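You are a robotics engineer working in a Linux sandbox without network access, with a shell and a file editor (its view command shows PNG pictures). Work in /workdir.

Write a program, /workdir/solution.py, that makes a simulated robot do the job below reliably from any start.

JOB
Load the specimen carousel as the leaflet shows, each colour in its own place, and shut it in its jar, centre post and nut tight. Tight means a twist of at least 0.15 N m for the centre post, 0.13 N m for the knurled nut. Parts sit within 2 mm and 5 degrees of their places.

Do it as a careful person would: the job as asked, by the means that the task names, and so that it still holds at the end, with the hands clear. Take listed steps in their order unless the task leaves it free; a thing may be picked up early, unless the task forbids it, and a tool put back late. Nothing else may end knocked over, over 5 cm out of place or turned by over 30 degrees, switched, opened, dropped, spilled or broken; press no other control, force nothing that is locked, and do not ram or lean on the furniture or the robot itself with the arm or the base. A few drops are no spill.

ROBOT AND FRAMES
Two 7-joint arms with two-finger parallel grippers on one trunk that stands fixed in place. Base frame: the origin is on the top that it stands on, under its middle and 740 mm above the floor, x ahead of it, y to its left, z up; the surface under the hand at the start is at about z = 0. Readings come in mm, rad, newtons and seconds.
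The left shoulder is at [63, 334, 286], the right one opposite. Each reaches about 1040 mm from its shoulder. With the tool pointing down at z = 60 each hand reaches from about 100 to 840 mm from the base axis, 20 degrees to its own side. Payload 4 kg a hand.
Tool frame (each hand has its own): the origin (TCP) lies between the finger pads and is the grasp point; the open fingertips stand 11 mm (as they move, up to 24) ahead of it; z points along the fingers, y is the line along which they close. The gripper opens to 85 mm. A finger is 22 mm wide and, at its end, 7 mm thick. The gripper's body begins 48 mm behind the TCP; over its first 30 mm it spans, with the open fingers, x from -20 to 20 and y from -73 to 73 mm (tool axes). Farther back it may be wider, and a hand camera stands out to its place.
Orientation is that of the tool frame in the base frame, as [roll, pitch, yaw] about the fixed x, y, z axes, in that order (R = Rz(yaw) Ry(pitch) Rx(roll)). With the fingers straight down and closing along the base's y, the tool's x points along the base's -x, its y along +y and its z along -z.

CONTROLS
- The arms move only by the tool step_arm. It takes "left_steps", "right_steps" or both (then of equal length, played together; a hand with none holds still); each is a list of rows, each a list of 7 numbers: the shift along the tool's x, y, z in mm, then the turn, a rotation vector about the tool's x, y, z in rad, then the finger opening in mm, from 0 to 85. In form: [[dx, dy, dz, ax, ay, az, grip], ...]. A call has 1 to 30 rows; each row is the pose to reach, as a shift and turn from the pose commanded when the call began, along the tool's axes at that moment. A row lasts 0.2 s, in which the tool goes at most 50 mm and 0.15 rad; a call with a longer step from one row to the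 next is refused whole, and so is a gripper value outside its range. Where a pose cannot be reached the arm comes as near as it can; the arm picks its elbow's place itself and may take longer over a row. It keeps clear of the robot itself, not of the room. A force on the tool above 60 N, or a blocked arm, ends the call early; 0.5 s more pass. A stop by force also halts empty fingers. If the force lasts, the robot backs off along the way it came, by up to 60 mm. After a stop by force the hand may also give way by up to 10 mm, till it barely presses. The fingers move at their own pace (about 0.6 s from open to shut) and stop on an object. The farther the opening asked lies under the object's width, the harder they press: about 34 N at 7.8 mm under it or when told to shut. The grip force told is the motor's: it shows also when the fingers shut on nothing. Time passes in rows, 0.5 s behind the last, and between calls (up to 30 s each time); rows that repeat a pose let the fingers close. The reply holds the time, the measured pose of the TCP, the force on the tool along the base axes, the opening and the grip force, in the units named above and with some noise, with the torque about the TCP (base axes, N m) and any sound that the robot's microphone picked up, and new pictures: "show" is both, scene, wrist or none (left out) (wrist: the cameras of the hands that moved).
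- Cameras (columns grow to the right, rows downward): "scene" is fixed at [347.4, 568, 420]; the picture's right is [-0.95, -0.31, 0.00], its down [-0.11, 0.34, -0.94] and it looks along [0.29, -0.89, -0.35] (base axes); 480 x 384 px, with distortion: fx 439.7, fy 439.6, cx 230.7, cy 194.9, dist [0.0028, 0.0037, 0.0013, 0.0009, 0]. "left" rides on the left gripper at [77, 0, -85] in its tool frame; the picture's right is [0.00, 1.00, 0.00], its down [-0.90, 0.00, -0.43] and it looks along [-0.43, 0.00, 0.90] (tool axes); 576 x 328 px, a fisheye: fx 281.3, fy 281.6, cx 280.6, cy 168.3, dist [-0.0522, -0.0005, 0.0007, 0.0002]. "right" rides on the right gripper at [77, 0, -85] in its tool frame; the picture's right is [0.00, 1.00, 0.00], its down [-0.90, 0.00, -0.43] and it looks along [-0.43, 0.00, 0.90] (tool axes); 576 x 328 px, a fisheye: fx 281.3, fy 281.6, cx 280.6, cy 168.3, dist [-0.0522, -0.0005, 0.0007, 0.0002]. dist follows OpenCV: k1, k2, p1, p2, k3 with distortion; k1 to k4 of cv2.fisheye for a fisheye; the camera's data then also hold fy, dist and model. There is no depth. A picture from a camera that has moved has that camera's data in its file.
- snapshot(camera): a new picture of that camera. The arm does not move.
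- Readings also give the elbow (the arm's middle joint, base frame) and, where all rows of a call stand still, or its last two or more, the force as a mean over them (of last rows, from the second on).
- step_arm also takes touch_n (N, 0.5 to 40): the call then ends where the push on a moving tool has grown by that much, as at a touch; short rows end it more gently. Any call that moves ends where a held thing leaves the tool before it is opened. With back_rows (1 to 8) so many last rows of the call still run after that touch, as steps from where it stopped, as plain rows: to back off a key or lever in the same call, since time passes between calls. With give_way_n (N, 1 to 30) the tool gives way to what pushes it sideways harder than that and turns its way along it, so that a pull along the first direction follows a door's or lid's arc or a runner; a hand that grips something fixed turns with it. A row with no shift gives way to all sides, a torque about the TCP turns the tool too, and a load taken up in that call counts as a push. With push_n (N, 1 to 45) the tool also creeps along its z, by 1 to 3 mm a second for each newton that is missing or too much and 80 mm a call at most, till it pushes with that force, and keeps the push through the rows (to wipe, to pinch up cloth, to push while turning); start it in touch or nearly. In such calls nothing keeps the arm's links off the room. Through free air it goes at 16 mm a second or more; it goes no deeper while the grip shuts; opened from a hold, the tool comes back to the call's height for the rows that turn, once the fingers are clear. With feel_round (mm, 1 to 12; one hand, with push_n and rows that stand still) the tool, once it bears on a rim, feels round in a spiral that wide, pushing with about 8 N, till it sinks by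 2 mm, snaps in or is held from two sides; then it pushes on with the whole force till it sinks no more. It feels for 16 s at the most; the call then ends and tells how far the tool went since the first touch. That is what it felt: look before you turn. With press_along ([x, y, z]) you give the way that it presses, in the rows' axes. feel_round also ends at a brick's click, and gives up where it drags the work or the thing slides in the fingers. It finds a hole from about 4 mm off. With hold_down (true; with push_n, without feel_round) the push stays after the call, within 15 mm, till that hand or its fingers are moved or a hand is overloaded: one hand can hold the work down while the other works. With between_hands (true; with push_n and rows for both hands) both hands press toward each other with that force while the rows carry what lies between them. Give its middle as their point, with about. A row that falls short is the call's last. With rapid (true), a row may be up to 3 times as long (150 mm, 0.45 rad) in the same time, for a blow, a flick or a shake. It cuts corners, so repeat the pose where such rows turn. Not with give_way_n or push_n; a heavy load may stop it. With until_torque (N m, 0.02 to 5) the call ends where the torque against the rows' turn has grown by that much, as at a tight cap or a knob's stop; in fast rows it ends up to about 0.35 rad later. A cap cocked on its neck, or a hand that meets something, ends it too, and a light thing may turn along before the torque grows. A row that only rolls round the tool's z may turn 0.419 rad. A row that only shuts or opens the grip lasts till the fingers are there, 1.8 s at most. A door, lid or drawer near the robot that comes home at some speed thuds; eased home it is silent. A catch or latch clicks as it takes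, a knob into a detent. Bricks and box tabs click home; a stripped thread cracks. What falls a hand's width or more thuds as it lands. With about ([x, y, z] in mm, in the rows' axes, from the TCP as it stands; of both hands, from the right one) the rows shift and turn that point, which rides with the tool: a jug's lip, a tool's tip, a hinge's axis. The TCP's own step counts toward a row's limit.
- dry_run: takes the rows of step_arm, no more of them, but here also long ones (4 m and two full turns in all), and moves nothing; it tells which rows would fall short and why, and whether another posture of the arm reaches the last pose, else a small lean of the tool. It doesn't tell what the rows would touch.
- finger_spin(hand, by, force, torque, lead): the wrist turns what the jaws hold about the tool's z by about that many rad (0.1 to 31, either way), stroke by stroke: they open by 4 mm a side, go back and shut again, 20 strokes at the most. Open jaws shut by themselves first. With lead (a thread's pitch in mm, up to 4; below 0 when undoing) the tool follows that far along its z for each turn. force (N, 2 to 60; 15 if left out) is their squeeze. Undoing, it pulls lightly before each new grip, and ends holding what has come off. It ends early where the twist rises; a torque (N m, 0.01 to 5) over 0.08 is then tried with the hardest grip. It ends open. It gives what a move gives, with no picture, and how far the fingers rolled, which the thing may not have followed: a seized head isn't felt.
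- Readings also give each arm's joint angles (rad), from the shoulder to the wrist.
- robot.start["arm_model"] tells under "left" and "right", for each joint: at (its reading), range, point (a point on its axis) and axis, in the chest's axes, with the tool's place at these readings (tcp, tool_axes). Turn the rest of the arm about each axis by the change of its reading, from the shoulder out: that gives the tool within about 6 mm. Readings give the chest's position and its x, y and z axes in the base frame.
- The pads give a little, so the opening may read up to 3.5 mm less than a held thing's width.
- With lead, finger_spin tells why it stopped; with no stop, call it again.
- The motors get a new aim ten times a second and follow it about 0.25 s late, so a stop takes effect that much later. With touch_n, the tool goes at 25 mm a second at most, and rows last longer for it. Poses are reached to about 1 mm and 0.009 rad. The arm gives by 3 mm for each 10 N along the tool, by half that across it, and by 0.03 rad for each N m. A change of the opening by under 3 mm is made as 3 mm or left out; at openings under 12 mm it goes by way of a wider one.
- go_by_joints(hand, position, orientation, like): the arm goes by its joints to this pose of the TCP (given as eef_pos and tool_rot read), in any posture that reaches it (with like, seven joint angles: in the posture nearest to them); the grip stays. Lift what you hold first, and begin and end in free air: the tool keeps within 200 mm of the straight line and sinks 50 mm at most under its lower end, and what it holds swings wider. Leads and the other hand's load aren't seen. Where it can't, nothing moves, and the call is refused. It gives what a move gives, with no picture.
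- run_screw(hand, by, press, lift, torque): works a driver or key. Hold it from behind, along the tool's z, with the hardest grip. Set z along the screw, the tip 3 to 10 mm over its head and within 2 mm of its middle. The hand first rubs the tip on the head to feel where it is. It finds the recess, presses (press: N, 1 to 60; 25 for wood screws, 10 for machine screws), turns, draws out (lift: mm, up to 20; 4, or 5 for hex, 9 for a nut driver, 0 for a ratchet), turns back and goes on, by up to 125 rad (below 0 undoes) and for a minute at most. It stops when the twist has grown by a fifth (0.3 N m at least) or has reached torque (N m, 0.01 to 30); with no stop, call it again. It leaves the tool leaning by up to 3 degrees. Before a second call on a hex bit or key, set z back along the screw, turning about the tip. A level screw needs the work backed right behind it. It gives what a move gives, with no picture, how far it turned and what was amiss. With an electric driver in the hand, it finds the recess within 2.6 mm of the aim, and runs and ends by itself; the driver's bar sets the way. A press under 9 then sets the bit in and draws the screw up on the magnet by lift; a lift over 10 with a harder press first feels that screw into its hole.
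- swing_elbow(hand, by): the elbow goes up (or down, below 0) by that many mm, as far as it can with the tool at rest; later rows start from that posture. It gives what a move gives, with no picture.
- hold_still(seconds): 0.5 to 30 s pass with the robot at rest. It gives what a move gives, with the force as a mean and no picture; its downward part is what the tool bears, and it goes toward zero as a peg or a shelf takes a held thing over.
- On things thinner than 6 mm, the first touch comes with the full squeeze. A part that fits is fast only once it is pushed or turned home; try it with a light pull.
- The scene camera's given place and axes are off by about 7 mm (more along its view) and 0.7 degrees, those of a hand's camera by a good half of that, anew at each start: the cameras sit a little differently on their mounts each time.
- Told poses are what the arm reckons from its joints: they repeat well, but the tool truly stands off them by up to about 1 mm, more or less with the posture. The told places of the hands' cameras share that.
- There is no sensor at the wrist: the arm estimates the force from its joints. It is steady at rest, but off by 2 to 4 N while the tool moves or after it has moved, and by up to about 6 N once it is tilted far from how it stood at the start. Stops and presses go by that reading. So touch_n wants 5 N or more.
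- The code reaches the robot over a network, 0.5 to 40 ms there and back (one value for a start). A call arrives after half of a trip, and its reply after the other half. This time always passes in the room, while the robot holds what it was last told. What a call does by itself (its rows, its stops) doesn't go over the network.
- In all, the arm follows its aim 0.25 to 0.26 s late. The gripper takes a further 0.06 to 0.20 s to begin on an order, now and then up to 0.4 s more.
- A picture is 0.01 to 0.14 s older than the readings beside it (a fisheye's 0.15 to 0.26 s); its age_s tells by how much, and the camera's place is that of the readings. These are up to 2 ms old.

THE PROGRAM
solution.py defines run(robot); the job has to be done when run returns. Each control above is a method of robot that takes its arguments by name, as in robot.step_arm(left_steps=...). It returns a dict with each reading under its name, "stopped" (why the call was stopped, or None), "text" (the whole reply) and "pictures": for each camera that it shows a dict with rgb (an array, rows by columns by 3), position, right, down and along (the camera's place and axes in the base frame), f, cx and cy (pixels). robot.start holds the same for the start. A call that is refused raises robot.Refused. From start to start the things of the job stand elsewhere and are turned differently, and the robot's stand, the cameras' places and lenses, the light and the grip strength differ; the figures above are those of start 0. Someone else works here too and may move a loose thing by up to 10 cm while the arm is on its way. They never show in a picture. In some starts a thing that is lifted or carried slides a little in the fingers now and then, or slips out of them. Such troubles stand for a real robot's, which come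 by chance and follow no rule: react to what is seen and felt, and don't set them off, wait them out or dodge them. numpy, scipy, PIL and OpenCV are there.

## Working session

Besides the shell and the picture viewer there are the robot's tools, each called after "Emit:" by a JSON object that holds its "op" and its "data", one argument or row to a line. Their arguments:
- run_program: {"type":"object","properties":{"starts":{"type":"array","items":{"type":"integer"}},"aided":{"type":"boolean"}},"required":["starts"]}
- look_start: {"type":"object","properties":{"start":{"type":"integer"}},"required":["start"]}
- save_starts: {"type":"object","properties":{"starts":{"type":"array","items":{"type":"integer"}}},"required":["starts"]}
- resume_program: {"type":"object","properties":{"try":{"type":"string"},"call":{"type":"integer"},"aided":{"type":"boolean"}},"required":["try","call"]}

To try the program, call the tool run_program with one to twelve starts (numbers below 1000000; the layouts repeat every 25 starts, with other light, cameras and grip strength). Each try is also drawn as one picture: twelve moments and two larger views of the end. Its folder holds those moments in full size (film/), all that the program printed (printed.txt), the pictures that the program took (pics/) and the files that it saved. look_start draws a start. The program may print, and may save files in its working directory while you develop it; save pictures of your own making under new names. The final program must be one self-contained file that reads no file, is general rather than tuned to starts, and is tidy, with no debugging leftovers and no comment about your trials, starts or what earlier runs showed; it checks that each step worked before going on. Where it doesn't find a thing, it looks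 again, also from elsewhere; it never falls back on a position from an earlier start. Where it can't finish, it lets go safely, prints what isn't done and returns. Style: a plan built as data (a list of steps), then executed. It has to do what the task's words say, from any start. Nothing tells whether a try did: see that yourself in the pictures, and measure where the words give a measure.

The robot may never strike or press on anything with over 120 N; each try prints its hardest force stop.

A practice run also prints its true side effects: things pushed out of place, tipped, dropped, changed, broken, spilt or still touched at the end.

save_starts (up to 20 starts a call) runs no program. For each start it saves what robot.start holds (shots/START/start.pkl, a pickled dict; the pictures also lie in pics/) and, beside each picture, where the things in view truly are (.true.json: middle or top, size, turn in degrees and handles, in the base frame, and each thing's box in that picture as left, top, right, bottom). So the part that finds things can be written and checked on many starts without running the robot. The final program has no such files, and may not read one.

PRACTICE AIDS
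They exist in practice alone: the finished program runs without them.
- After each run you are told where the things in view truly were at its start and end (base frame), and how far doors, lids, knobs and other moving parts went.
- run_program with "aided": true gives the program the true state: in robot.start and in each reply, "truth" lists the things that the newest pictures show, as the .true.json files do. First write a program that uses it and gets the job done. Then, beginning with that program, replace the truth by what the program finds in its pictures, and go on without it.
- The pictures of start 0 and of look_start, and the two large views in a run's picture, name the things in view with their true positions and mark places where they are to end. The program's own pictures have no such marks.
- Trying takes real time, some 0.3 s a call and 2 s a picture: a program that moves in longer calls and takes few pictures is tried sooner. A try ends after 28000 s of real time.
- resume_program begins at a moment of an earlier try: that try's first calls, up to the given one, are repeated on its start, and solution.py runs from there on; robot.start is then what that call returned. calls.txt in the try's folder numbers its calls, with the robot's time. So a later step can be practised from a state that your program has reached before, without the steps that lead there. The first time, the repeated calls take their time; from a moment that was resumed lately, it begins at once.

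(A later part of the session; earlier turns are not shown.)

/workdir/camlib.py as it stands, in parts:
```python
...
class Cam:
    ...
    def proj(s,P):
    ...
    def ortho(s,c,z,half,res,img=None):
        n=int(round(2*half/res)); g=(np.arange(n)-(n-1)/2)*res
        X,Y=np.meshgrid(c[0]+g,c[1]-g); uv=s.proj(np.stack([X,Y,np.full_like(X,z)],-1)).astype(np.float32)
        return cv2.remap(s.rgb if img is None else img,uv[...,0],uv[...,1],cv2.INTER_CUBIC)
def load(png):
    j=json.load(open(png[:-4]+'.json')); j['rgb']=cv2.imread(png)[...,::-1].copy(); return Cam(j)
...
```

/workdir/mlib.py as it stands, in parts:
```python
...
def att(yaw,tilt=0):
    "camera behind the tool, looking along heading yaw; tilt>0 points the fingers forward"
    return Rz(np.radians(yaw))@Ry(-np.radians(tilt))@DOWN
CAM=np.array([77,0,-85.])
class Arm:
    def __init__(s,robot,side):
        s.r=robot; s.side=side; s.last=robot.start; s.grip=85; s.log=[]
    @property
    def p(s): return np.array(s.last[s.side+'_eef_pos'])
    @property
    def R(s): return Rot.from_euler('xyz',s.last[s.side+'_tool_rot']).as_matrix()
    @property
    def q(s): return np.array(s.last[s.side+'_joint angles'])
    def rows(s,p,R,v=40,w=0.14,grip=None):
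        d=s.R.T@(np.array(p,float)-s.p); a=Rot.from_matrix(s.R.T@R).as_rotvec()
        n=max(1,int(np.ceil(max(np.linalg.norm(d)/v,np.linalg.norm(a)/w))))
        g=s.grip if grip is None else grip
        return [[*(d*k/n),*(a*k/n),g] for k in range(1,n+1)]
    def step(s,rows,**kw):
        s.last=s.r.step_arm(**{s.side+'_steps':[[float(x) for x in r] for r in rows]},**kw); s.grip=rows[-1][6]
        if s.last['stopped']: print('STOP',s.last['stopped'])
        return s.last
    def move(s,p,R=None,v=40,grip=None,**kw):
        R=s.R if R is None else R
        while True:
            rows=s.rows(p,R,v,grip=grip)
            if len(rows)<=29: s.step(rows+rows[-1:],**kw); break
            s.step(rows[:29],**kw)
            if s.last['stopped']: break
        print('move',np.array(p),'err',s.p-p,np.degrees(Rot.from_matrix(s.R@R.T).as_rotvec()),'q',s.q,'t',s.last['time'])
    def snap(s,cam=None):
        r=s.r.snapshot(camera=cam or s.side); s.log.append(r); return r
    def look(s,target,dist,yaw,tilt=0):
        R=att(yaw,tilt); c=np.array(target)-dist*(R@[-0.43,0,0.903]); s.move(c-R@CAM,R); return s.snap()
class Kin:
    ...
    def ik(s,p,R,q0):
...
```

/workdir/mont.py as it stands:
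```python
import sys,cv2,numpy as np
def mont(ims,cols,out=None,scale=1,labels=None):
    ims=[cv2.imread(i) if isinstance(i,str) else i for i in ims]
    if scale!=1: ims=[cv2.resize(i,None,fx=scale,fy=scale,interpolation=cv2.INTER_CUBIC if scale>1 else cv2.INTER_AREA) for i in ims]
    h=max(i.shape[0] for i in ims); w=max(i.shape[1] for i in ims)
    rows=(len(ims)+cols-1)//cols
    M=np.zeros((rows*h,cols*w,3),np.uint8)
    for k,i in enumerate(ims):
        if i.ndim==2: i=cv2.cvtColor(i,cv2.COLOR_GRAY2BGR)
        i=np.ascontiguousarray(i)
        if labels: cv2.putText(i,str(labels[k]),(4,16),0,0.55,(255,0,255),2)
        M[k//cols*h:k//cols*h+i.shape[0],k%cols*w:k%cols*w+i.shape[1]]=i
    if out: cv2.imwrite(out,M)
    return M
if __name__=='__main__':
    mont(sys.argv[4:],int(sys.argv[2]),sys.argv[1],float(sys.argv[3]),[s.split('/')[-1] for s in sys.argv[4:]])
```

View /workdir/v/a.png

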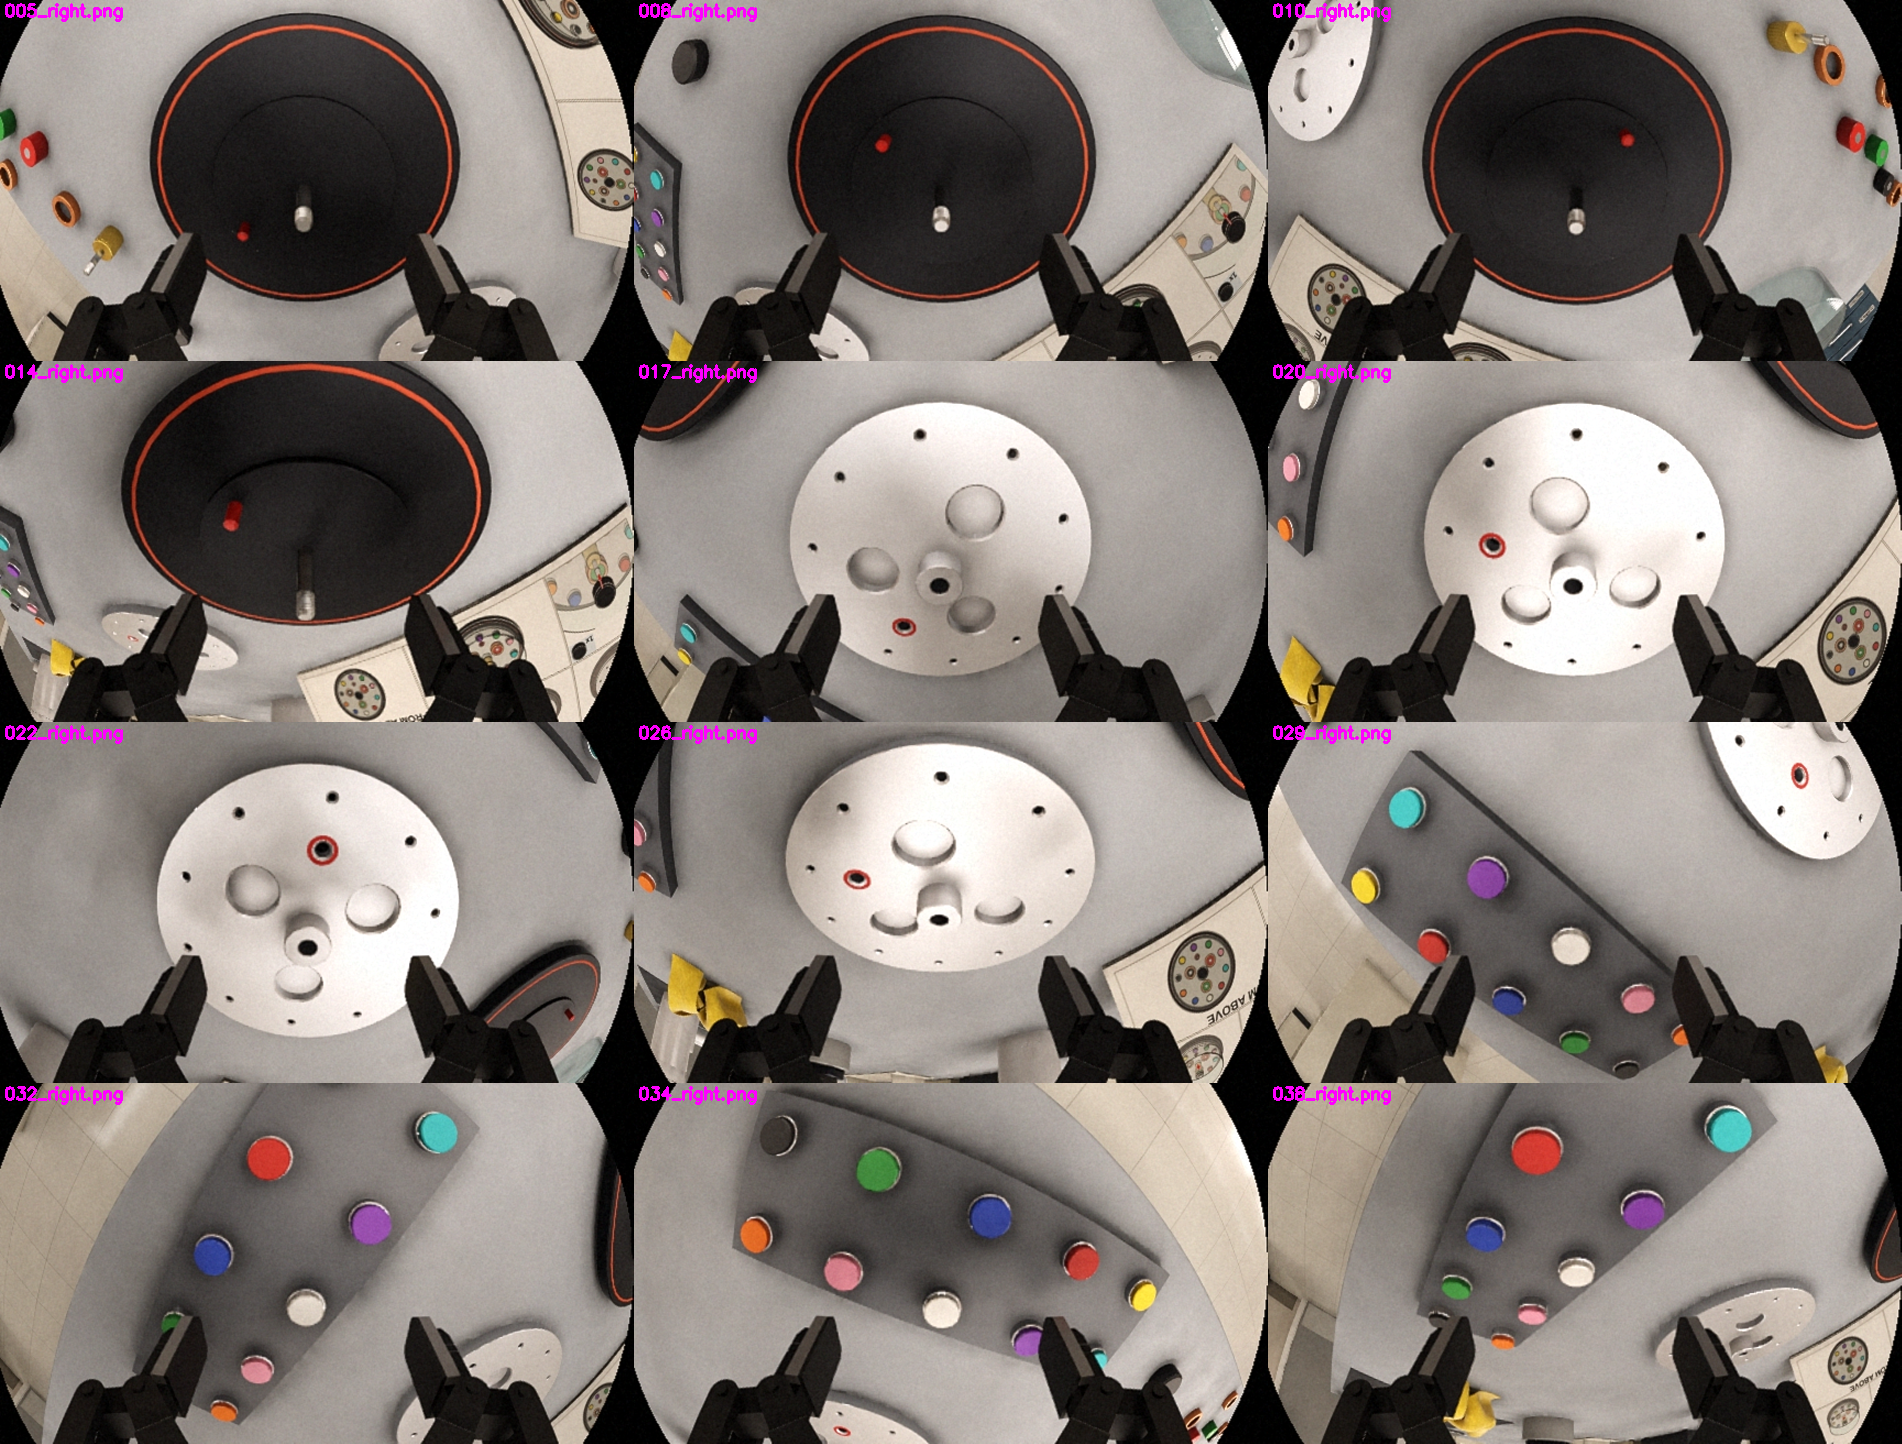

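View /workdir/v/b.png

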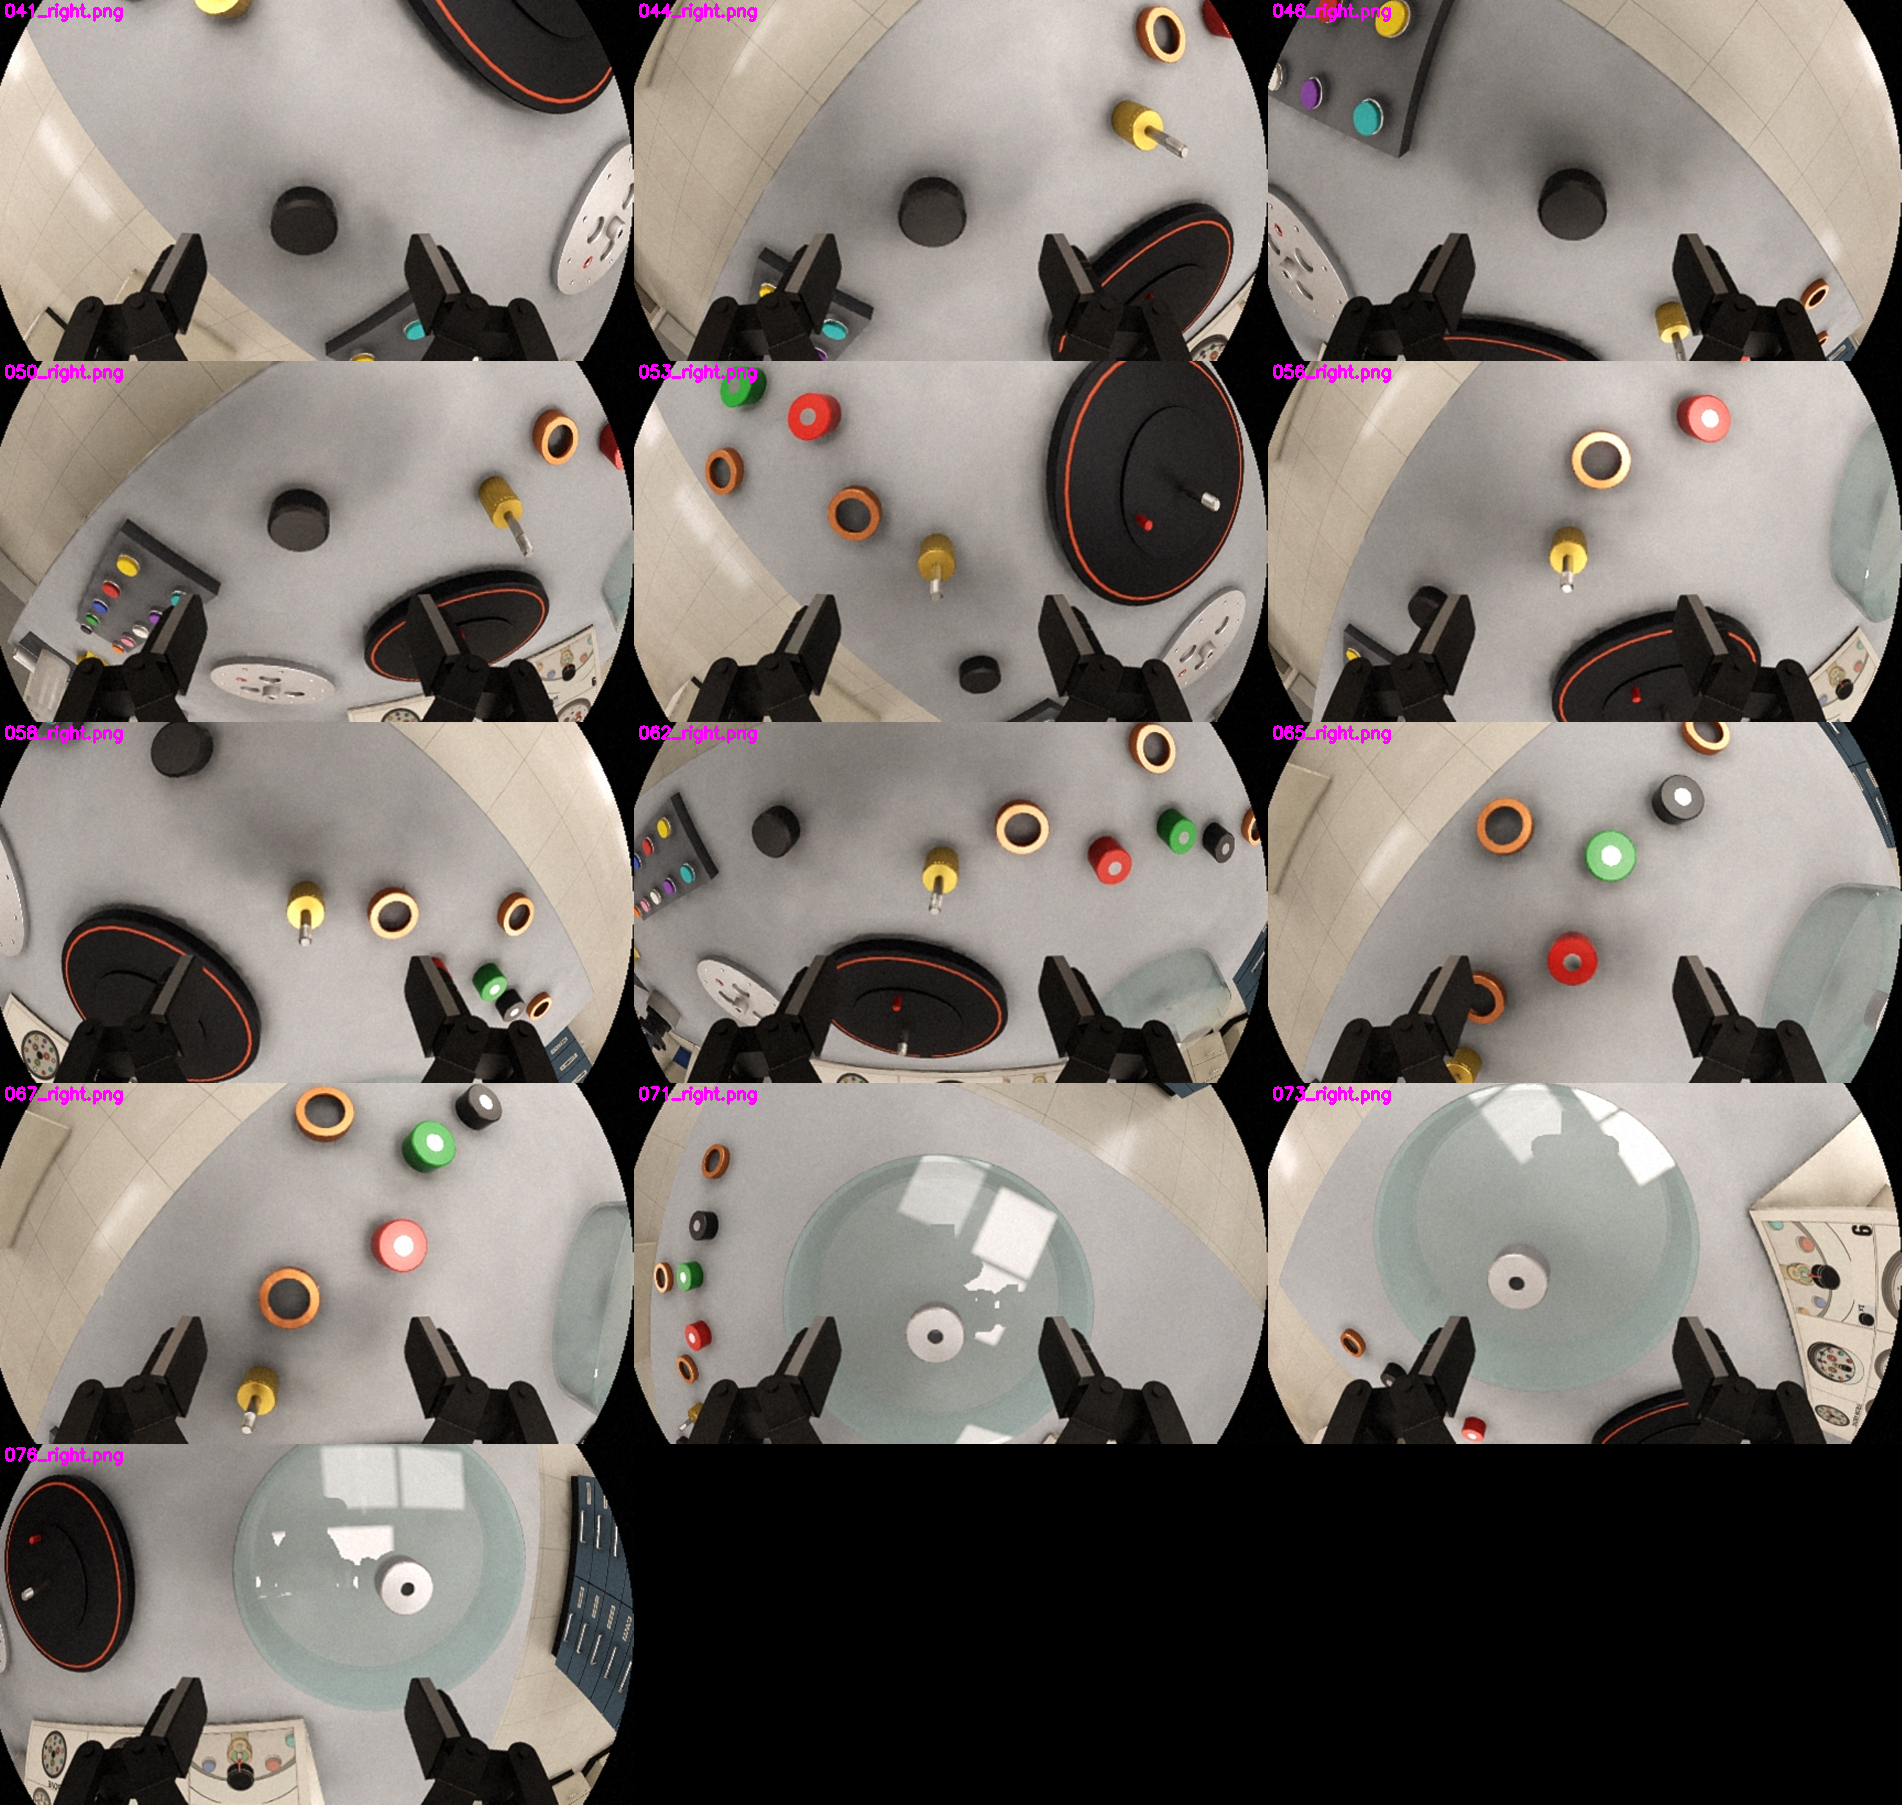

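```bash
cd /workdir; grep move runs/006_start0/log.txt | cut -c1-170 | head -26; cat runs/006_start0/pics/017_right.json
```

```text
move [ 568 -354   85] err [-0.6  0.  -0.3] [0.13 0.23 0.19] q [ 0.13  0.72  0.3   1.6  -0.27  0.87 -1.12] t 12.5
move [ 568 -354   85] err [0.3 0.2 0.8] [-0.09 -0.17 -0.  ] q [-0.09  0.71 -0.07  1.59  0.06  0.84  0.  ] t 15.2
move [ 568 -354   85] err [-0.5  0.  -0.6] [ 0.43  0.13 -0.01] q [-0.32  0.77 -0.44  1.58  0.38  0.89  1.14] t 17.9
move [ 568 -354  130] err [0.1 0.1 0.3] [-0.02 -0.11 -0.12] q [-0.33  0.7  -0.47  1.53  0.35  0.99  1.17] t 19.0
move [ 577.99 -354.     66.01] err [-0.09  0.1  -0.21] [-0.34 -0.08  0.39] q [-0.06  1.07 -0.05  0.97  0.06  1.53  0.01] t 21.9
move [ 568 -354  130] err [-0.1 -0.7  0.4] [ 0.02  0.17 -0.11] q [-0.1   0.65 -0.08  1.54  0.06  0.96  0.  ] t 23.4
move [ 386 -203   55] err [ 0.5  0.4 -0.2] [ 0.01 -0.03 -0.04] q [ 0.57  0.54  0.28  2.17 -0.32  0.47 -1.45] t 26.1
move [ 386 -203   55] err [ 0.2 -0.1  0.1] [0.09 0.23 0.11] q [ 0.27  0.54 -0.12  2.15  0.14  0.46 -0.5 ] t 28.9
move [ 386 -203   55] err [-0.9  0.4 -0.5] [-0.21 -0.17 -0.01] q [ 0.02  0.59 -0.48  2.15  0.56  0.52  0.46] t 31.6
move [ 386 -203  130] err [0.3 0.1 0.6] [-0.01 -0.06 -0.06] q [-0.13  0.45 -0.67  2.07  0.41  0.76  0.6 ] t 32.7
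move [ 395.99 -203.     66.01] err [ 0.11 -0.2  -0.41] [ 0.08 -0.13 -0.04] q [ 0.1   0.78 -0.26  1.71  0.05  1.09 -0.35] t 35.6
move [ 386 -203  130] err [-0.1  0.2  0.3] [ 0.09  0.11 -0.11] q [ 0.18  0.37 -0.24  2.08  0.13  0.71 -0.5 ] t 37.1
move [496 -55  50] err [ 0.1  0.3 -0.5] [-0.04  0.2   0.3 ] q [ 0.66  0.78  0.16  1.59 -0.16  0.78 -1.82] t 39.8
move [496 -55  50] err [ 0.3 -0.4  0.3] [-0.09 -0.4  -0.4 ] q [ 0.45  0.79 -0.19  1.59  0.2   0.78 -0.73] t 42.5
move [496 -55  50] err [-0.2  0.1  0.5] [0.06 0.32 0.21] q [ 0.23  0.87 -0.57  1.57  0.56  0.87  0.4 ] t 45.5
move [496 -55 130] err [-0.4 -0.4 -0.4] [-0.   -0.   -0.11] q [ 0.2   0.75 -0.63  1.5   0.48  1.04  0.46] t 46.6
move [505.99 -55.    66.01] err [ 1.11  0.7  -0.11] [ 0.08  0.21 -0.04] q [ 0.31  1.07 -0.31  1.01  0.06  1.47 -0.54] t 49.5
move [496 -55 130] err [-1.5 -0.5  1. ] [ 0.09 -0.29  0.11] q [ 0.4   0.67 -0.27  1.52  0.21  0.97 -0.73] t 51.0
move [ 663 -180   50] err [ 0.3 -0.4 -0.5] [-0.32  0.15  0.01] q [ 0.29  0.99  0.11  1.11 -0.1   1.05 -1.58] t 53.7
move [ 663 -180   50] err [-0.1  0.5 -0.4] [ 0.32 -0.11  0.  ] q [ 0.14  1.   -0.23  1.11  0.22  1.04 -0.37] t 56.4
move [ 663 -180   50] err [-0.1 -0.1 -0.4] [-0.13 -0.07  0.21] q [ 0.01  1.06 -0.55  1.11  0.53  1.11  0.84] t 59.1
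move [ 663 -180  130] err [0.6 0.  0.4] [-0.02 -0.11  0.  ] q [ 0.01  0.96 -0.57  1.03  0.48  1.27  0.88] t 60.5
move [ 672.99 -180.     66.01] err [-3.59 -0.4   9.69] [ 3.4  -5.13 14.07] q [ 0.26  1.44  1.61  0.04 -1.64  2.04  0.03] t 67.8
move [ 663 -180  130] err [-0.3  0.6  0.3] [-0.09 -0.17  0.17] q [ 0.73  1.28  1.58  1.07 -1.31  1.71  0.37] t 69.8
move [ 713 -279   80] err [-0.1 -0.7  0. ] [-0.06  0.32 -0.21] q [ 0.49  1.38  1.58  0.92 -1.42  1.7  -0.95] t 72.5
move [ 713 -279   80] err [ 0.   0.7 -0.2] [ 0.09 -0.17  0.  ] q [ 0.49  1.36  1.52  0.94 -1.37  1.66  0.45] t 75.4
{"position": [399.8, -277.5, 139.4], "right": [-0.985, -0.1726, 0.0], "down": [-0.1556, 0.8883, 0.432], "along": [-0.0746, 0.4255, -0.9019], "f": 281.3, "cx": 280.6, "cy": 168.3, "fy": 281.6, "dist": [-0.0522, -0.0005, 0.0007, 0.0002], "model": "fisheye", "age_s": 0.213}
```

```bash
cd /workdir; cat > geo1.py <<'E'
from camlib import *
from mont import mont
d='runs/006_start0/pics/'
C=[load(d+n+'_right.png') for n in ['017','020','022','026']]
mont([c.ortho((386,-203),10,90,0.25)[...,::-1] for c in C],2,'v/a.png')
E
python3 geo1.py
```

```text
(no output)
```

View /workdir/v/a.png

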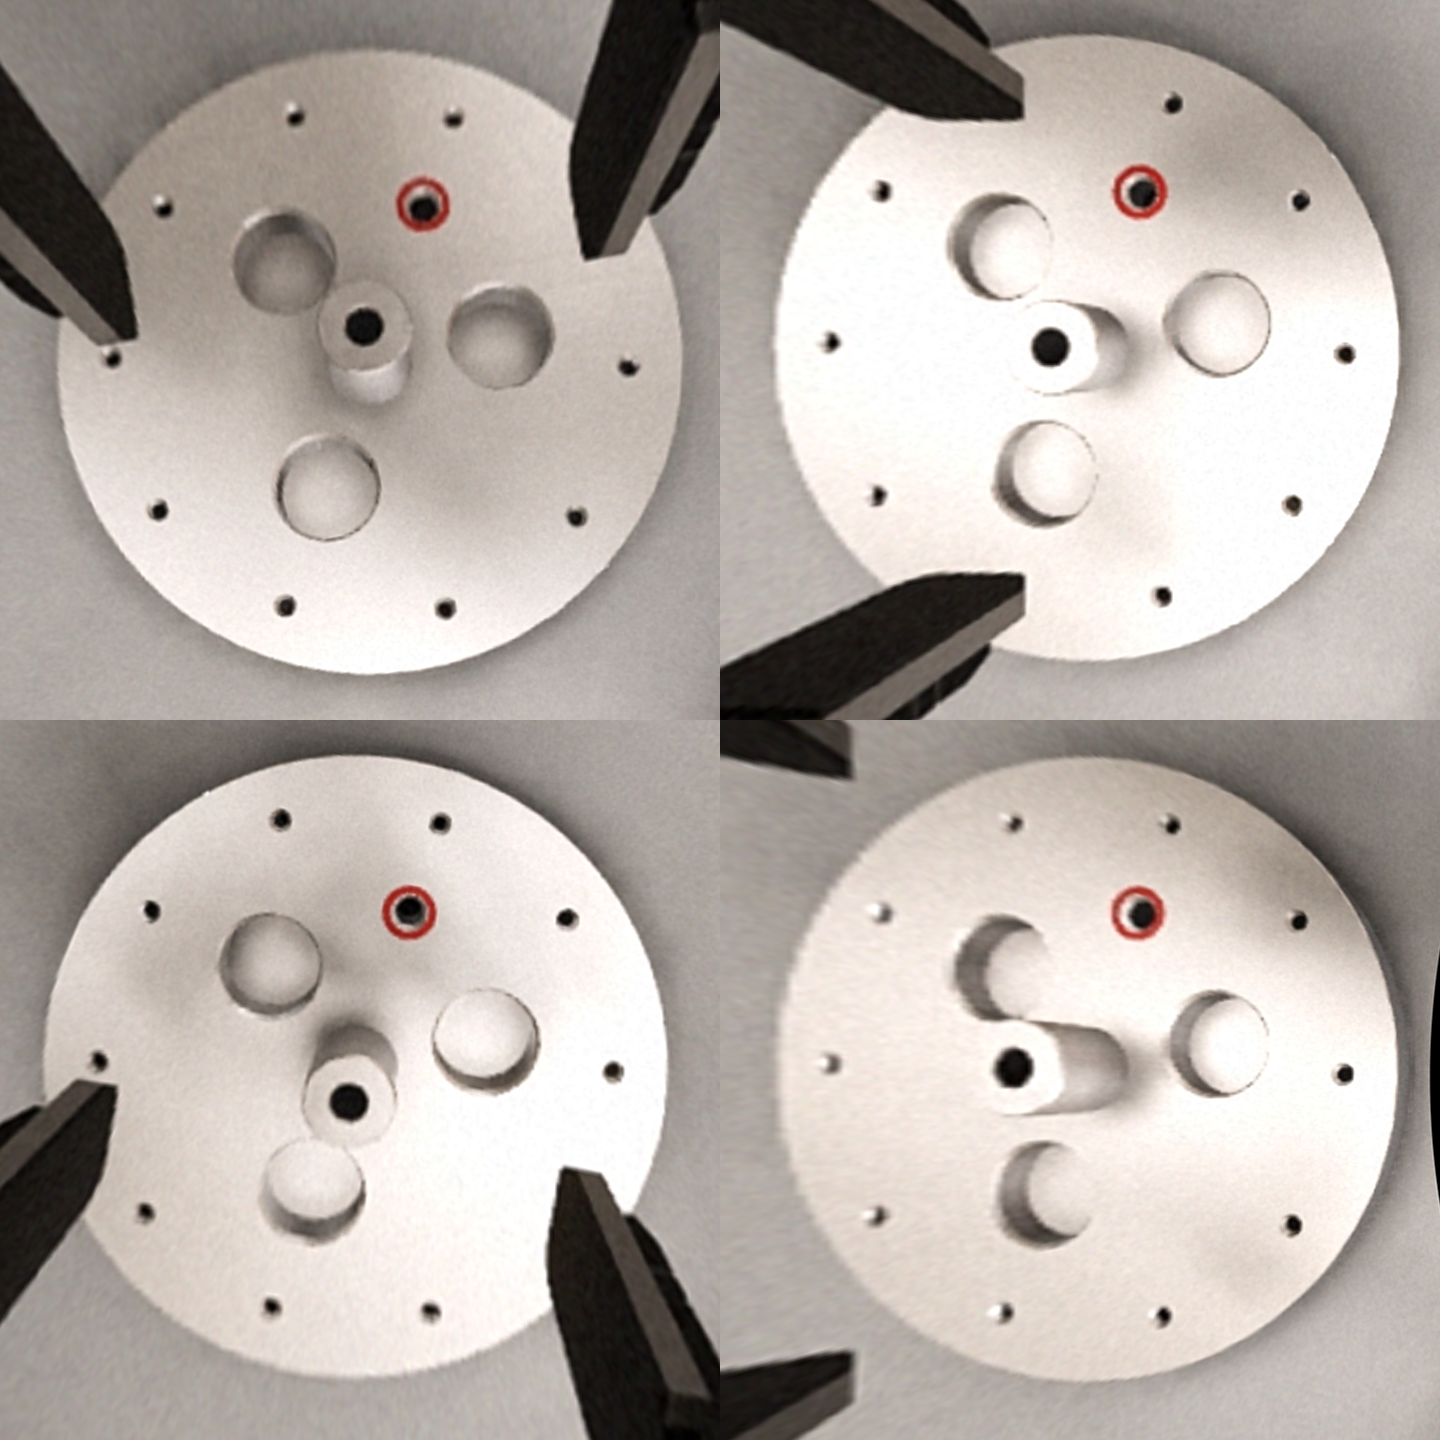

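```bash
cd /workdir; cat > fitlib.py <<'E'
from camlib import *
import copy
from scipy.spatial.transform import Rotation as Rot
from scipy.optimize import least_squares
from scipy.ndimage import gaussian_filter1d
np.set_printoptions(precision=2,suppress=True,linewidth=200)
def adj(c,d):
    c=copy.copy(c); c.p=c.p+c.R@d[:3]; c.R=c.R@Rot.from_rotvec(np.array(d[3:6])/100).as_matrix(); return c
def circ(x,y,z,r,n=72,a0=0,a1=360):
    a=np.radians(a0+(a1-a0)*(np.arange(n)+.5)/n); return np.stack([x+r*np.cos(a),y+r*np.sin(a),z+0*a],-1)
FING=np.zeros((328,576),np.uint8)
cv2.fillPoly(FING,[np.array([[160,205],[192,205],[196,260],[180,328],[30,328],[60,260],[120,250]]),np.array([[365,205],[400,205],[440,250],[500,260],[530,328],[375,328],[360,260]])],1)
yy,xx=np.mgrid[:328,:576]; FING[np.hypot(xx-287,yy-164)>280]=1
def measure(c,P,reach,kind,thr=6):
    uv=c.proj(P); t=np.gradient(uv,axis=0); t/=np.linalg.norm(t,axis=1)[:,None]; n=np.stack([t[:,1],-t[:,0]],1)
    n*=np.sign(((uv-uv.mean(0))*n).sum())
    s=np.arange(-reach-2,reach+2.01,.25); q=(uv[:,None]+s[None,:,None]*n[:,None]).astype(np.float32)
    pr=cv2.remap(c.rgb.astype(np.float32),q[...,0],q[...,1],cv2.INTER_LINEAR)
    bad=cv2.remap(FING,q[...,0],q[...,1],cv2.INTER_NEAREST,borderValue=1).any(1)
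    if kind=='red': g=gaussian_filter1d(pr[...,0]-pr[...,1],3,axis=1)
    else:
        d=gaussian_filter1d(pr,2,axis=1,order=1)*4
        g=np.linalg.norm(d,axis=2)/1.7 if kind=='any' else d.mean(2)*(1 if kind=='dark' else -1)
    g=g[:,7:-7]; s=s[7:-7]; k=g[:,1:-1].argmax(1)+1; i=np.arange(len(k)); a,b,e=g[i,k-1],g[i,k],g[i,k+1]
    ok=(b>thr)&(b>=a)&(b>=e)&~bad; off=s[k]+.25*np.clip((a-e)/(2*(a-2*b+e)-1e-9),-1,1)
    return uv+off[:,None]*n,n,ok
E
cat > geo2.py <<'E'
from fitlib import *
d='runs/006_start0/pics/'
PB=['005','008','010','014','053','058']; PP=['017','020','022','026']
C={n:load(d+n+'_right.png') for n in PB+PP}
names='bx by zr rr zb rb px py zp rp kx ky rk hx hy zh rh'.split()
x=np.array([568,-354,12,88,12,95, 386,-203,8,80, 399,-165,5.5, 386,-203,24,4.]+[0,-2,2,0,0,0]+[0]*6*len(C),float)
def feats(x):
    g=dict(zip(names,x)); F=[]
    for n in PB: F+=[(n,circ(g['bx'],g['by'],g['zr'],g['rr']),'red')]
    for n in PB[:3]: F+=[(n,circ(g['bx'],g['by'],g['zb'],g['rb']),'dark')]
    for n in PP: F+=[(n,circ(g['px'],g['py'],g['zp'],g['rp']),'light'),(n,circ(g['kx'],g['ky'],g['zp'],g['rk'],24),'red'),(n,circ(g['hx'],g['hy'],g['zh'],g['rh'],24),'dark')]
    return F
def cams(x): 
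    e=x[17:23]; return {n:adj(adj(c,e),x[23+6*i:29+6*i]) for i,(n,c) in enumerate(C.items())}
for reach in (10,8,6,4,3,2,2):
    K=cams(x); M=[measure(K[n],P,reach,k) for n,P,k in feats(x)]
    def res(x):
        K=cams(x); r=[(((K[n].proj(P)-m[0])*m[1]).sum(1))[m[2]] for (n,P,k),m in zip(feats(x),M)]
        return np.concatenate(r+[x[17:20]/4,x[20:23]/.7,(x[23:].reshape(-1,6)/[.3,.3,.3,.1,.1,.1]).ravel(),[(x[15]-24)*5]])
    o=least_squares(res,x,loss='soft_l1',f_scale=.3); x=o.x
    print(reach,np.median(abs(o.fun)))
print(dict(zip(names,x.round(2).tolist()))); print(x[17:23]); print(x[23:].reshape(-1,6))
pickle.dump((x,cams(x)),open('geo2.pkl','wb'))
E
python3 geo2.py
```

```text
10 0.12622467231415418
8 0.10917633705972064
6 0.10683129469478207
4 0.10752171330625972
3 0.10790413349116705
2 0.10788887056027247
2 0.1078149579320117
{'bx': 568.21, 'by': -353.42, 'zr': 16.02, 'rr': 87.44, 'zb': 14.78, 'rb': 95.06, 'px': 386.35, 'py': -201.98, 'zp': 10.3, 'rp': 79.71, 'kx': 399.82, 'ky': -162.18, 'rk': 5.78, 'hx': 386.24, 'hy': -202.02, 'zh': 24.01, 'rh': 4.38}
[ 1.32  0.42 -2.57 -0.54  0.27 -0.22]
[[-0.05 -0.02 -0.12  0.   -0.    0.  ]
 [-0.29  0.04  0.18 -0.01 -0.02  0.  ]
 [-0.08  0.07 -0.12 -0.02 -0.01  0.  ]
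 [-0.02  0.05 -0.44 -0.02 -0.    0.  ]
 [ 0.06 -0.07  0.11  0.01 -0.01 -0.01]
 [ 0.24 -0.03  0.21  0.03  0.04 -0.01]
 [ 0.09  0.11  0.03  0.    0.01  0.  ]
 [ 0.14 -0.16  0.02  0.02  0.01 -0.01]
 [-0.02  0.14 -0.14 -0.05  0.01 -0.01]
 [-0.05 -0.25  0.02  0.01 -0.01  0.05]]
```

```bash
cd /workdir; cat > geo3.py <<'E'
from fitlib import *
from mont import mont
x,K=pickle.load(open('geo2.pkl','rb')); e=x[17:23]
d='runs/006_start0/pics/'
def cam(n): return K[n] if n in K else adj(load(d+n+'_right.png'),e)
def fitc(views,g,kind='any',arc=None,reaches=(5,3,2,1.5),fix=[]):
    g=np.array(g,float); g0=g.copy(); Cs=[cam(n) for n in views]
    def P(g,c):
        if arc is None: return circ(*g,n=40)
        a=np.degrees(np.arctan2(c.p[1]-g0[1],c.p[0]-g0[0])); return circ(*g,40,a+arc[0],a+arc[1])
    for reach in reaches:
        M=[measure(c,P(g,c),reach,kind,2) for c in Cs]
        o=least_squares(lambda g:np.concatenate([(((c.proj(P(g,c))-m[0])*m[1]).sum(1))[m[2]] for c,m in zip(Cs,M)]+[(g-g0)[fix]*100]),g,loss='soft_l1',f_scale=.3); g=o.x
    return g,round(np.median(abs(o.fun)),2),len(o.fun)
def side(n,c,z0,z1,half=22,res=.1):
    k=cam(n); f=k.p[:2]-c; f/=np.linalg.norm(f); t=np.array([-f[1],f[0],0])
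    X,Z=np.meshgrid(np.arange(-half,half,res),np.arange(z1,z0,-res)); P=np.array([c[0],c[1],0])+X[...,None]*t+Z[...,None]*[0,0,1]
    uv=k.proj(P).astype(np.float32); im=cv2.remap(k.rgb[...,::-1].copy(),uv[...,0],uv[...,1],cv2.INTER_CUBIC)
    im=(255*(im/255)**.7).astype(np.uint8)
    for z in range(0,int(z1),5):
        v=int((z1-z)/res); cv2.line(im,(0,v),(12,v),(255,0,255)); cv2.putText(im,str(z),(14,v+4),0,.4,(255,0,255))
    for u in range(-20,21,5): cv2.line(im,(int((u+half)/res),0),(int((u+half)/res),10),(255,0,255))
    return im
if __name__=='__main__':
    print('nut top',fitc(['041','044','046','050'],[665,-181,16,15],'dark',(90,270)))
    print('nut bottom',fitc(['041','044','046','050'],[665,-181,0,15],'dark',(-70,70)))
    print('post top',fitc(['053','056','058','062','044'],[713,-279,22,10],'any',(60,300)))
    print('post bot',fitc(['053','056','058','062','044'],[713,-279,0,10],'any',(-70,70)))
    print('collar top',fitc(['053','056','058','062','067'],[763,-292,10,15],'any',(90,270)))
    print('collar in',fitc(['053','056','058','062','067'],[763,-292,10,10.5],'dark'))
    print('mount top',fitc(['053','056','065','062','067'],[790,-346,19,12.5],'any',(90,270)))
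    print('mount in',fitc(['053','056','065','062','067'],[790,-346,19,4.5],'any'))
    print('stub',fitc(['029','032','034','038'],[536,-82,22,8],'any',(90,270)))
    print('stub',fitc(['029','032','034','038'],[522,-15,22,8],'any',(90,270)))
    print('stubw',fitc(['029','032','034','038'],[496,-55,22,8],'light',(90,270)))
    print('knob bore',fitc(['071','073','076'],[750,-570,69,3.5],'dark'))
    print('knob',fitc(['071','073','076'],[750,-570,69,12],'light',(90,270)))
    print('lid top',fitc(['071','073','076'],[750,-570,55,88],'any',reaches=(8,5,3,2)))
    print('hub',fitc(['017','020','022','026'],[386.3,-202,24,10],'any',(60,300)))
    print('pedestal',fitc(['005','008','010','014','053'],[568.2,-353.4,20,52],'any',(-60,60)))
    a=np.arctan2(39.8,13.47)
    for k in (60,180,300):
        print('pocket',fitc(['017','020','022','026'],[386.3+34*np.cos(a+np.radians(k)),-202+34*np.sin(a+np.radians(k)),10.2,13],'any',fix=[2],reaches=(3,2,1.5)))
    for k in (0,1,5,7):
        g=fitc(['017','020','022','026'],[386.3+66*np.cos(a+k*np.pi/5),-202+66*np.sin(a+k*np.pi/5),10.2,2.3],'dark',reaches=(2,1.5,1)); print('hole',g,np.hypot(g[0][0]-386.35,g[0][1]+202))
    mont([side('014',(568.2,-353.4),5,65),side('014',(568.2+42*np.cos(np.radians(44)),-353.4+42*np.sin(np.radians(44))),5,65),side('050',(713,-279),-5,55),side('062',(713,-279),-5,55),
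      side('050',(665,-181),-15,35),side('038',(456,-28),0,50),side('050',(763,-292),-15,35),side('062',(790,-346),-15,35)],4,'v/a.png')
E
python3 geo3.py
```

```text
nut top (array([ 665.1 , -180.03,   17.57,   14.38]), np.float64(0.57), 65)
nut bottom (array([ 665.27, -179.25,   -1.47,   14.9 ]), np.float64(0.59), 91)
post top (array([ 713.08, -279.71,   22.47,    8.54]), np.float64(0.59), 129)
post bot (array([ 711.58, -276.63,   -5.84,    8.88]), np.float64(0.73), 155)
collar top (array([ 762.12, -292.09,    3.87,   15.5 ]), np.float64(0.38), 137)
collar in (array([ 763.48, -291.2 ,   10.91,   10.35]), np.float64(0.26), 179)
mount top (array([ 790.63, -344.75,   16.77,   13.06]), np.float64(0.64), 178)
mount in (array([ 790.42, -344.9 ,   20.01,    4.62]), np.float64(0.36), 191)
stub (array([536.89, -81.57,  21.59,   8.33]), np.float64(0.26), 125)
stub (array([523.08, -14.92,  21.89,   8.  ]), np.float64(0.41), 154)
stubw (array([496.62, -54.92,  21.52,   8.28]), np.float64(0.32), 160)
knob bore (array([ 750.85, -569.69,   68.28,    3.57]), np.float64(0.44), 55)
knob (array([ 748.07, -568.15,   69.18,   11.65]), np.float64(0.55), 68)
lid top (array([ 746.81, -566.54,   54.38,   88.46]), np.float64(0.37), 83)
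hub (array([ 386.44, -202.04,   24.29,   10.42]), np.float64(0.53), 137)
pedestal (array([ 568.31, -353.43,   18.72,   51.33]), np.float64(0.34), 189)
pocket (array([ 364.75, -176.35,   10.2 ,   13.37]), np.float64(0.57), 152)
pocket (array([ 375.83, -234.28,   10.2 ,   13.5 ]), np.float64(0.62), 153)
pocket (array([ 420.13, -195.56,   10.2 ,   13.49]), np.float64(0.42), 150)
hole (array([ 407.91, -139.45,    9.32,    1.95]), np.float64(0.27), 148) 66.15961649066263
hole (array([ 367.15, -138.84,    9.39,    1.89]), np.float64(0.23), 111) 66.01207847565693
hole (array([ 364.86, -264.96,    9.  ,    2.09]), np.float64(0.36), 113) 66.53150270965516
hole (array([ 439.22, -241.79,    9.22,    2.04]), np.float64(0.25), 110) 66.16593816535027
```

View /workdir/v/a.png

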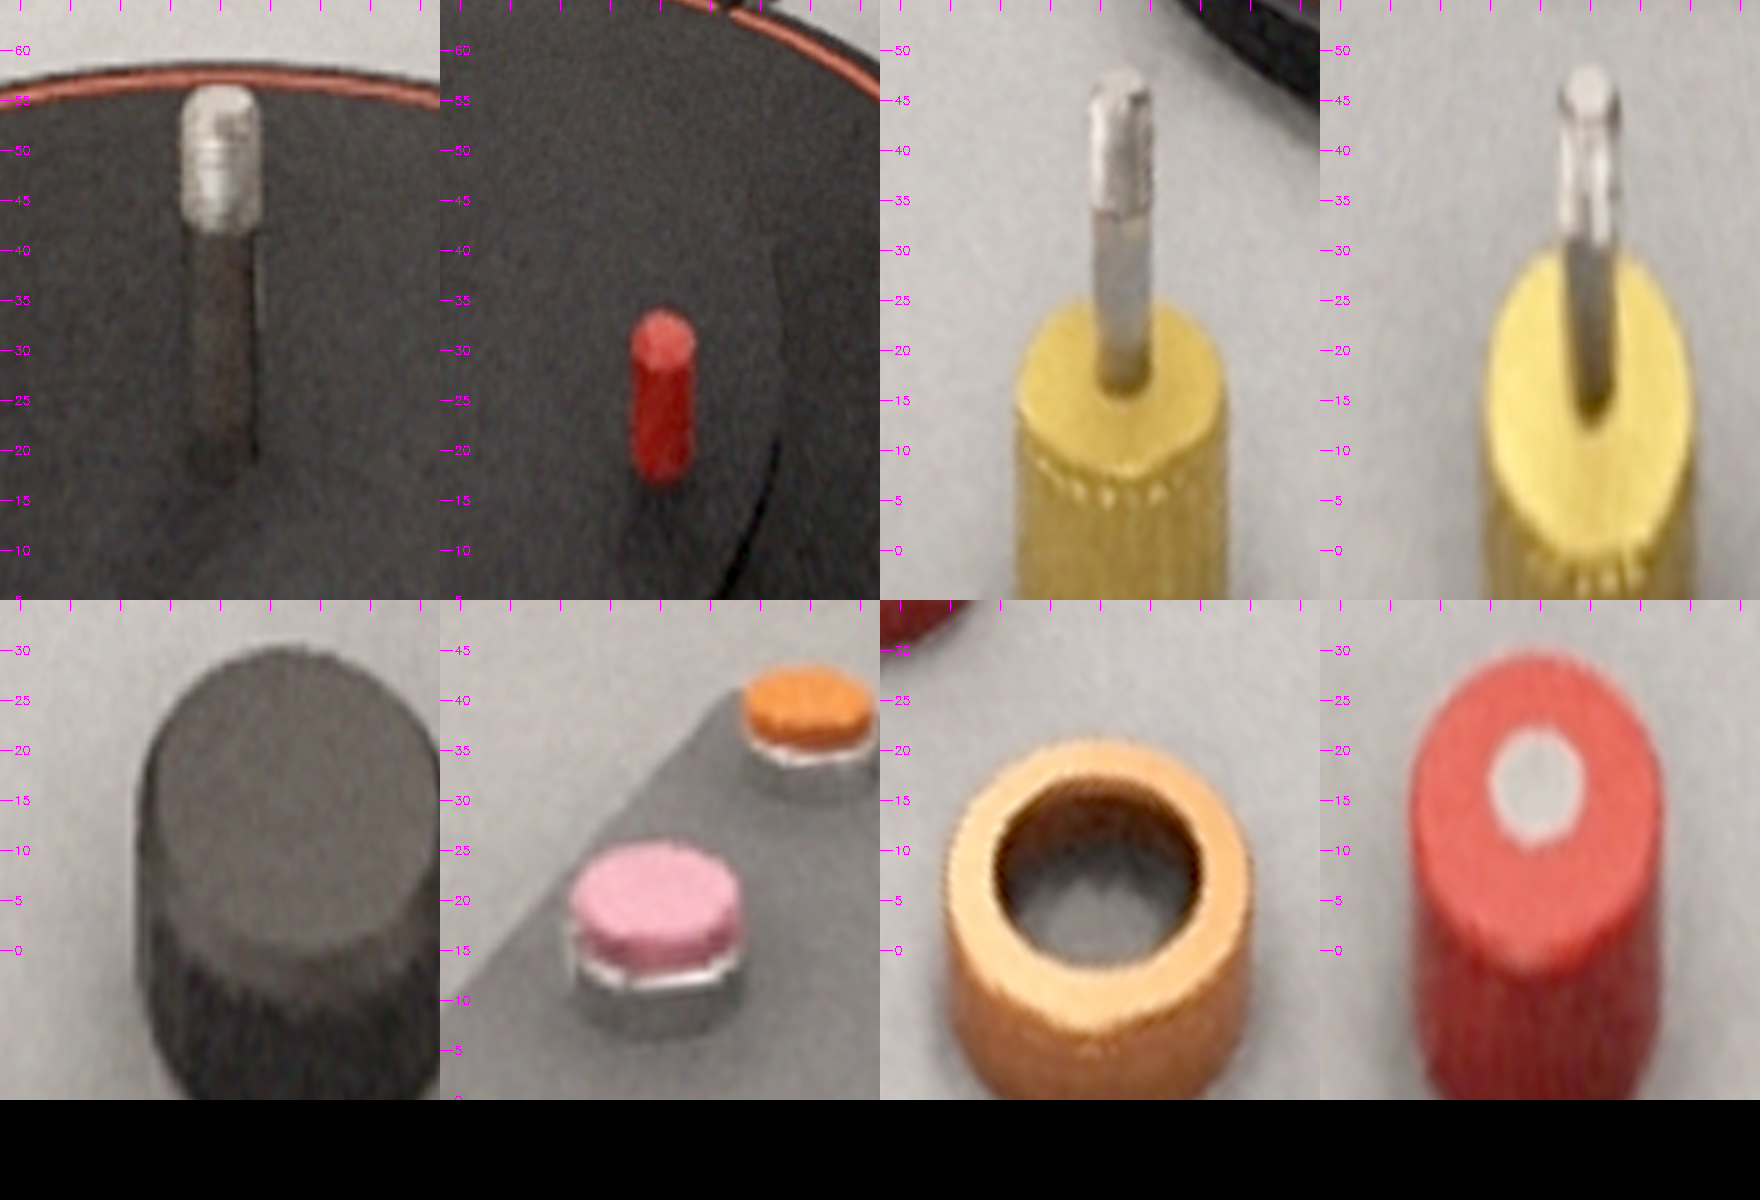

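```bash
cd /workdir; python3 - <<'E'
s=open('mlib.py').read()
s=s.replace("class Arm:","import builtins,time\nLOG=open('log.txt','w')\ndef print(*a): builtins.print(*a,file=LOG,flush=True)\nclass Arm:")
s=s.replace("    def snap(s","""    def fine(s,p,R=None,n=3,tol=.2):
        for _ in range(n):
            if np.linalg.norm(s.p-p)<tol: break
            s.move(p,R)
    def say(s,tag=''):
        r=s.last; print(tag,'t',r['time'],'p',s.p,'rot',np.array(r[s.side+'_tool_rot']),'F',r[s.side+'_contact_force'],'T',r[s.side+'_ft_torque'],'w',r[s.side+'_width'],r[s.side+'_grasp_force'],'|',' '.join(l for l in r['text'].split('\\n') if not l.startswith(('left_','right_','time','chest'))))
    def jaw(s,g,n=1):
        s.step([[0,0,0,0,0,0,g]]*n); s.say('jaw %s'%g)
    def snap(s""")
open('mlib.py','w').write(s)
E
cat > ex3.py <<'E'
def run(robot):
    t0=time.time()
    L=Arm(robot,'left'); A=Arm(robot,'right'); K=Kin(robot.start,'right')
    L.move([400,250,300],att(0))
    p=np.array([560,-300,330.]); R=att(180)
    q,_=K.ik(p,R,[0,0.6,0,1.3,0,1.2,0])
    A.last=robot.go_by_joints(hand='right',position=list(p),orientation=list(Rot.from_matrix(R).as_euler('xyz')),like=list(q))
    A.move([386.3,-202,75],att(190),grip=34); A.fine([386.3,-202,75],att(190),5,.05); A.snap()
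    A.move([386.3,-202,36],att(190),v=10); A.fine([386.3,-202,36],att(190),4,.05); A.snap(); A.say()
    A.jaw(10,2); A.snap()
    A.move([386.3,-202,100],att(190),v=20); A.last=robot.hold_still(seconds=1); A.say('lifted'); A.snap()
    R=att(190+44-71.3)
    A.move([568.2,-353.4,100],R); A.fine([568.2,-353.4,100],R,4,.1); A.snap(); A.snap('scene'); A.say()
    A.step([[0,0,k,0,0,0,10] for k in range(4,50,4)],touch_n=8); A.say('down'); A.snap()
    print('real',time.time()-t0)
E
cat mlib.py ex3.py > solution.py
```

```text
(no output)
```

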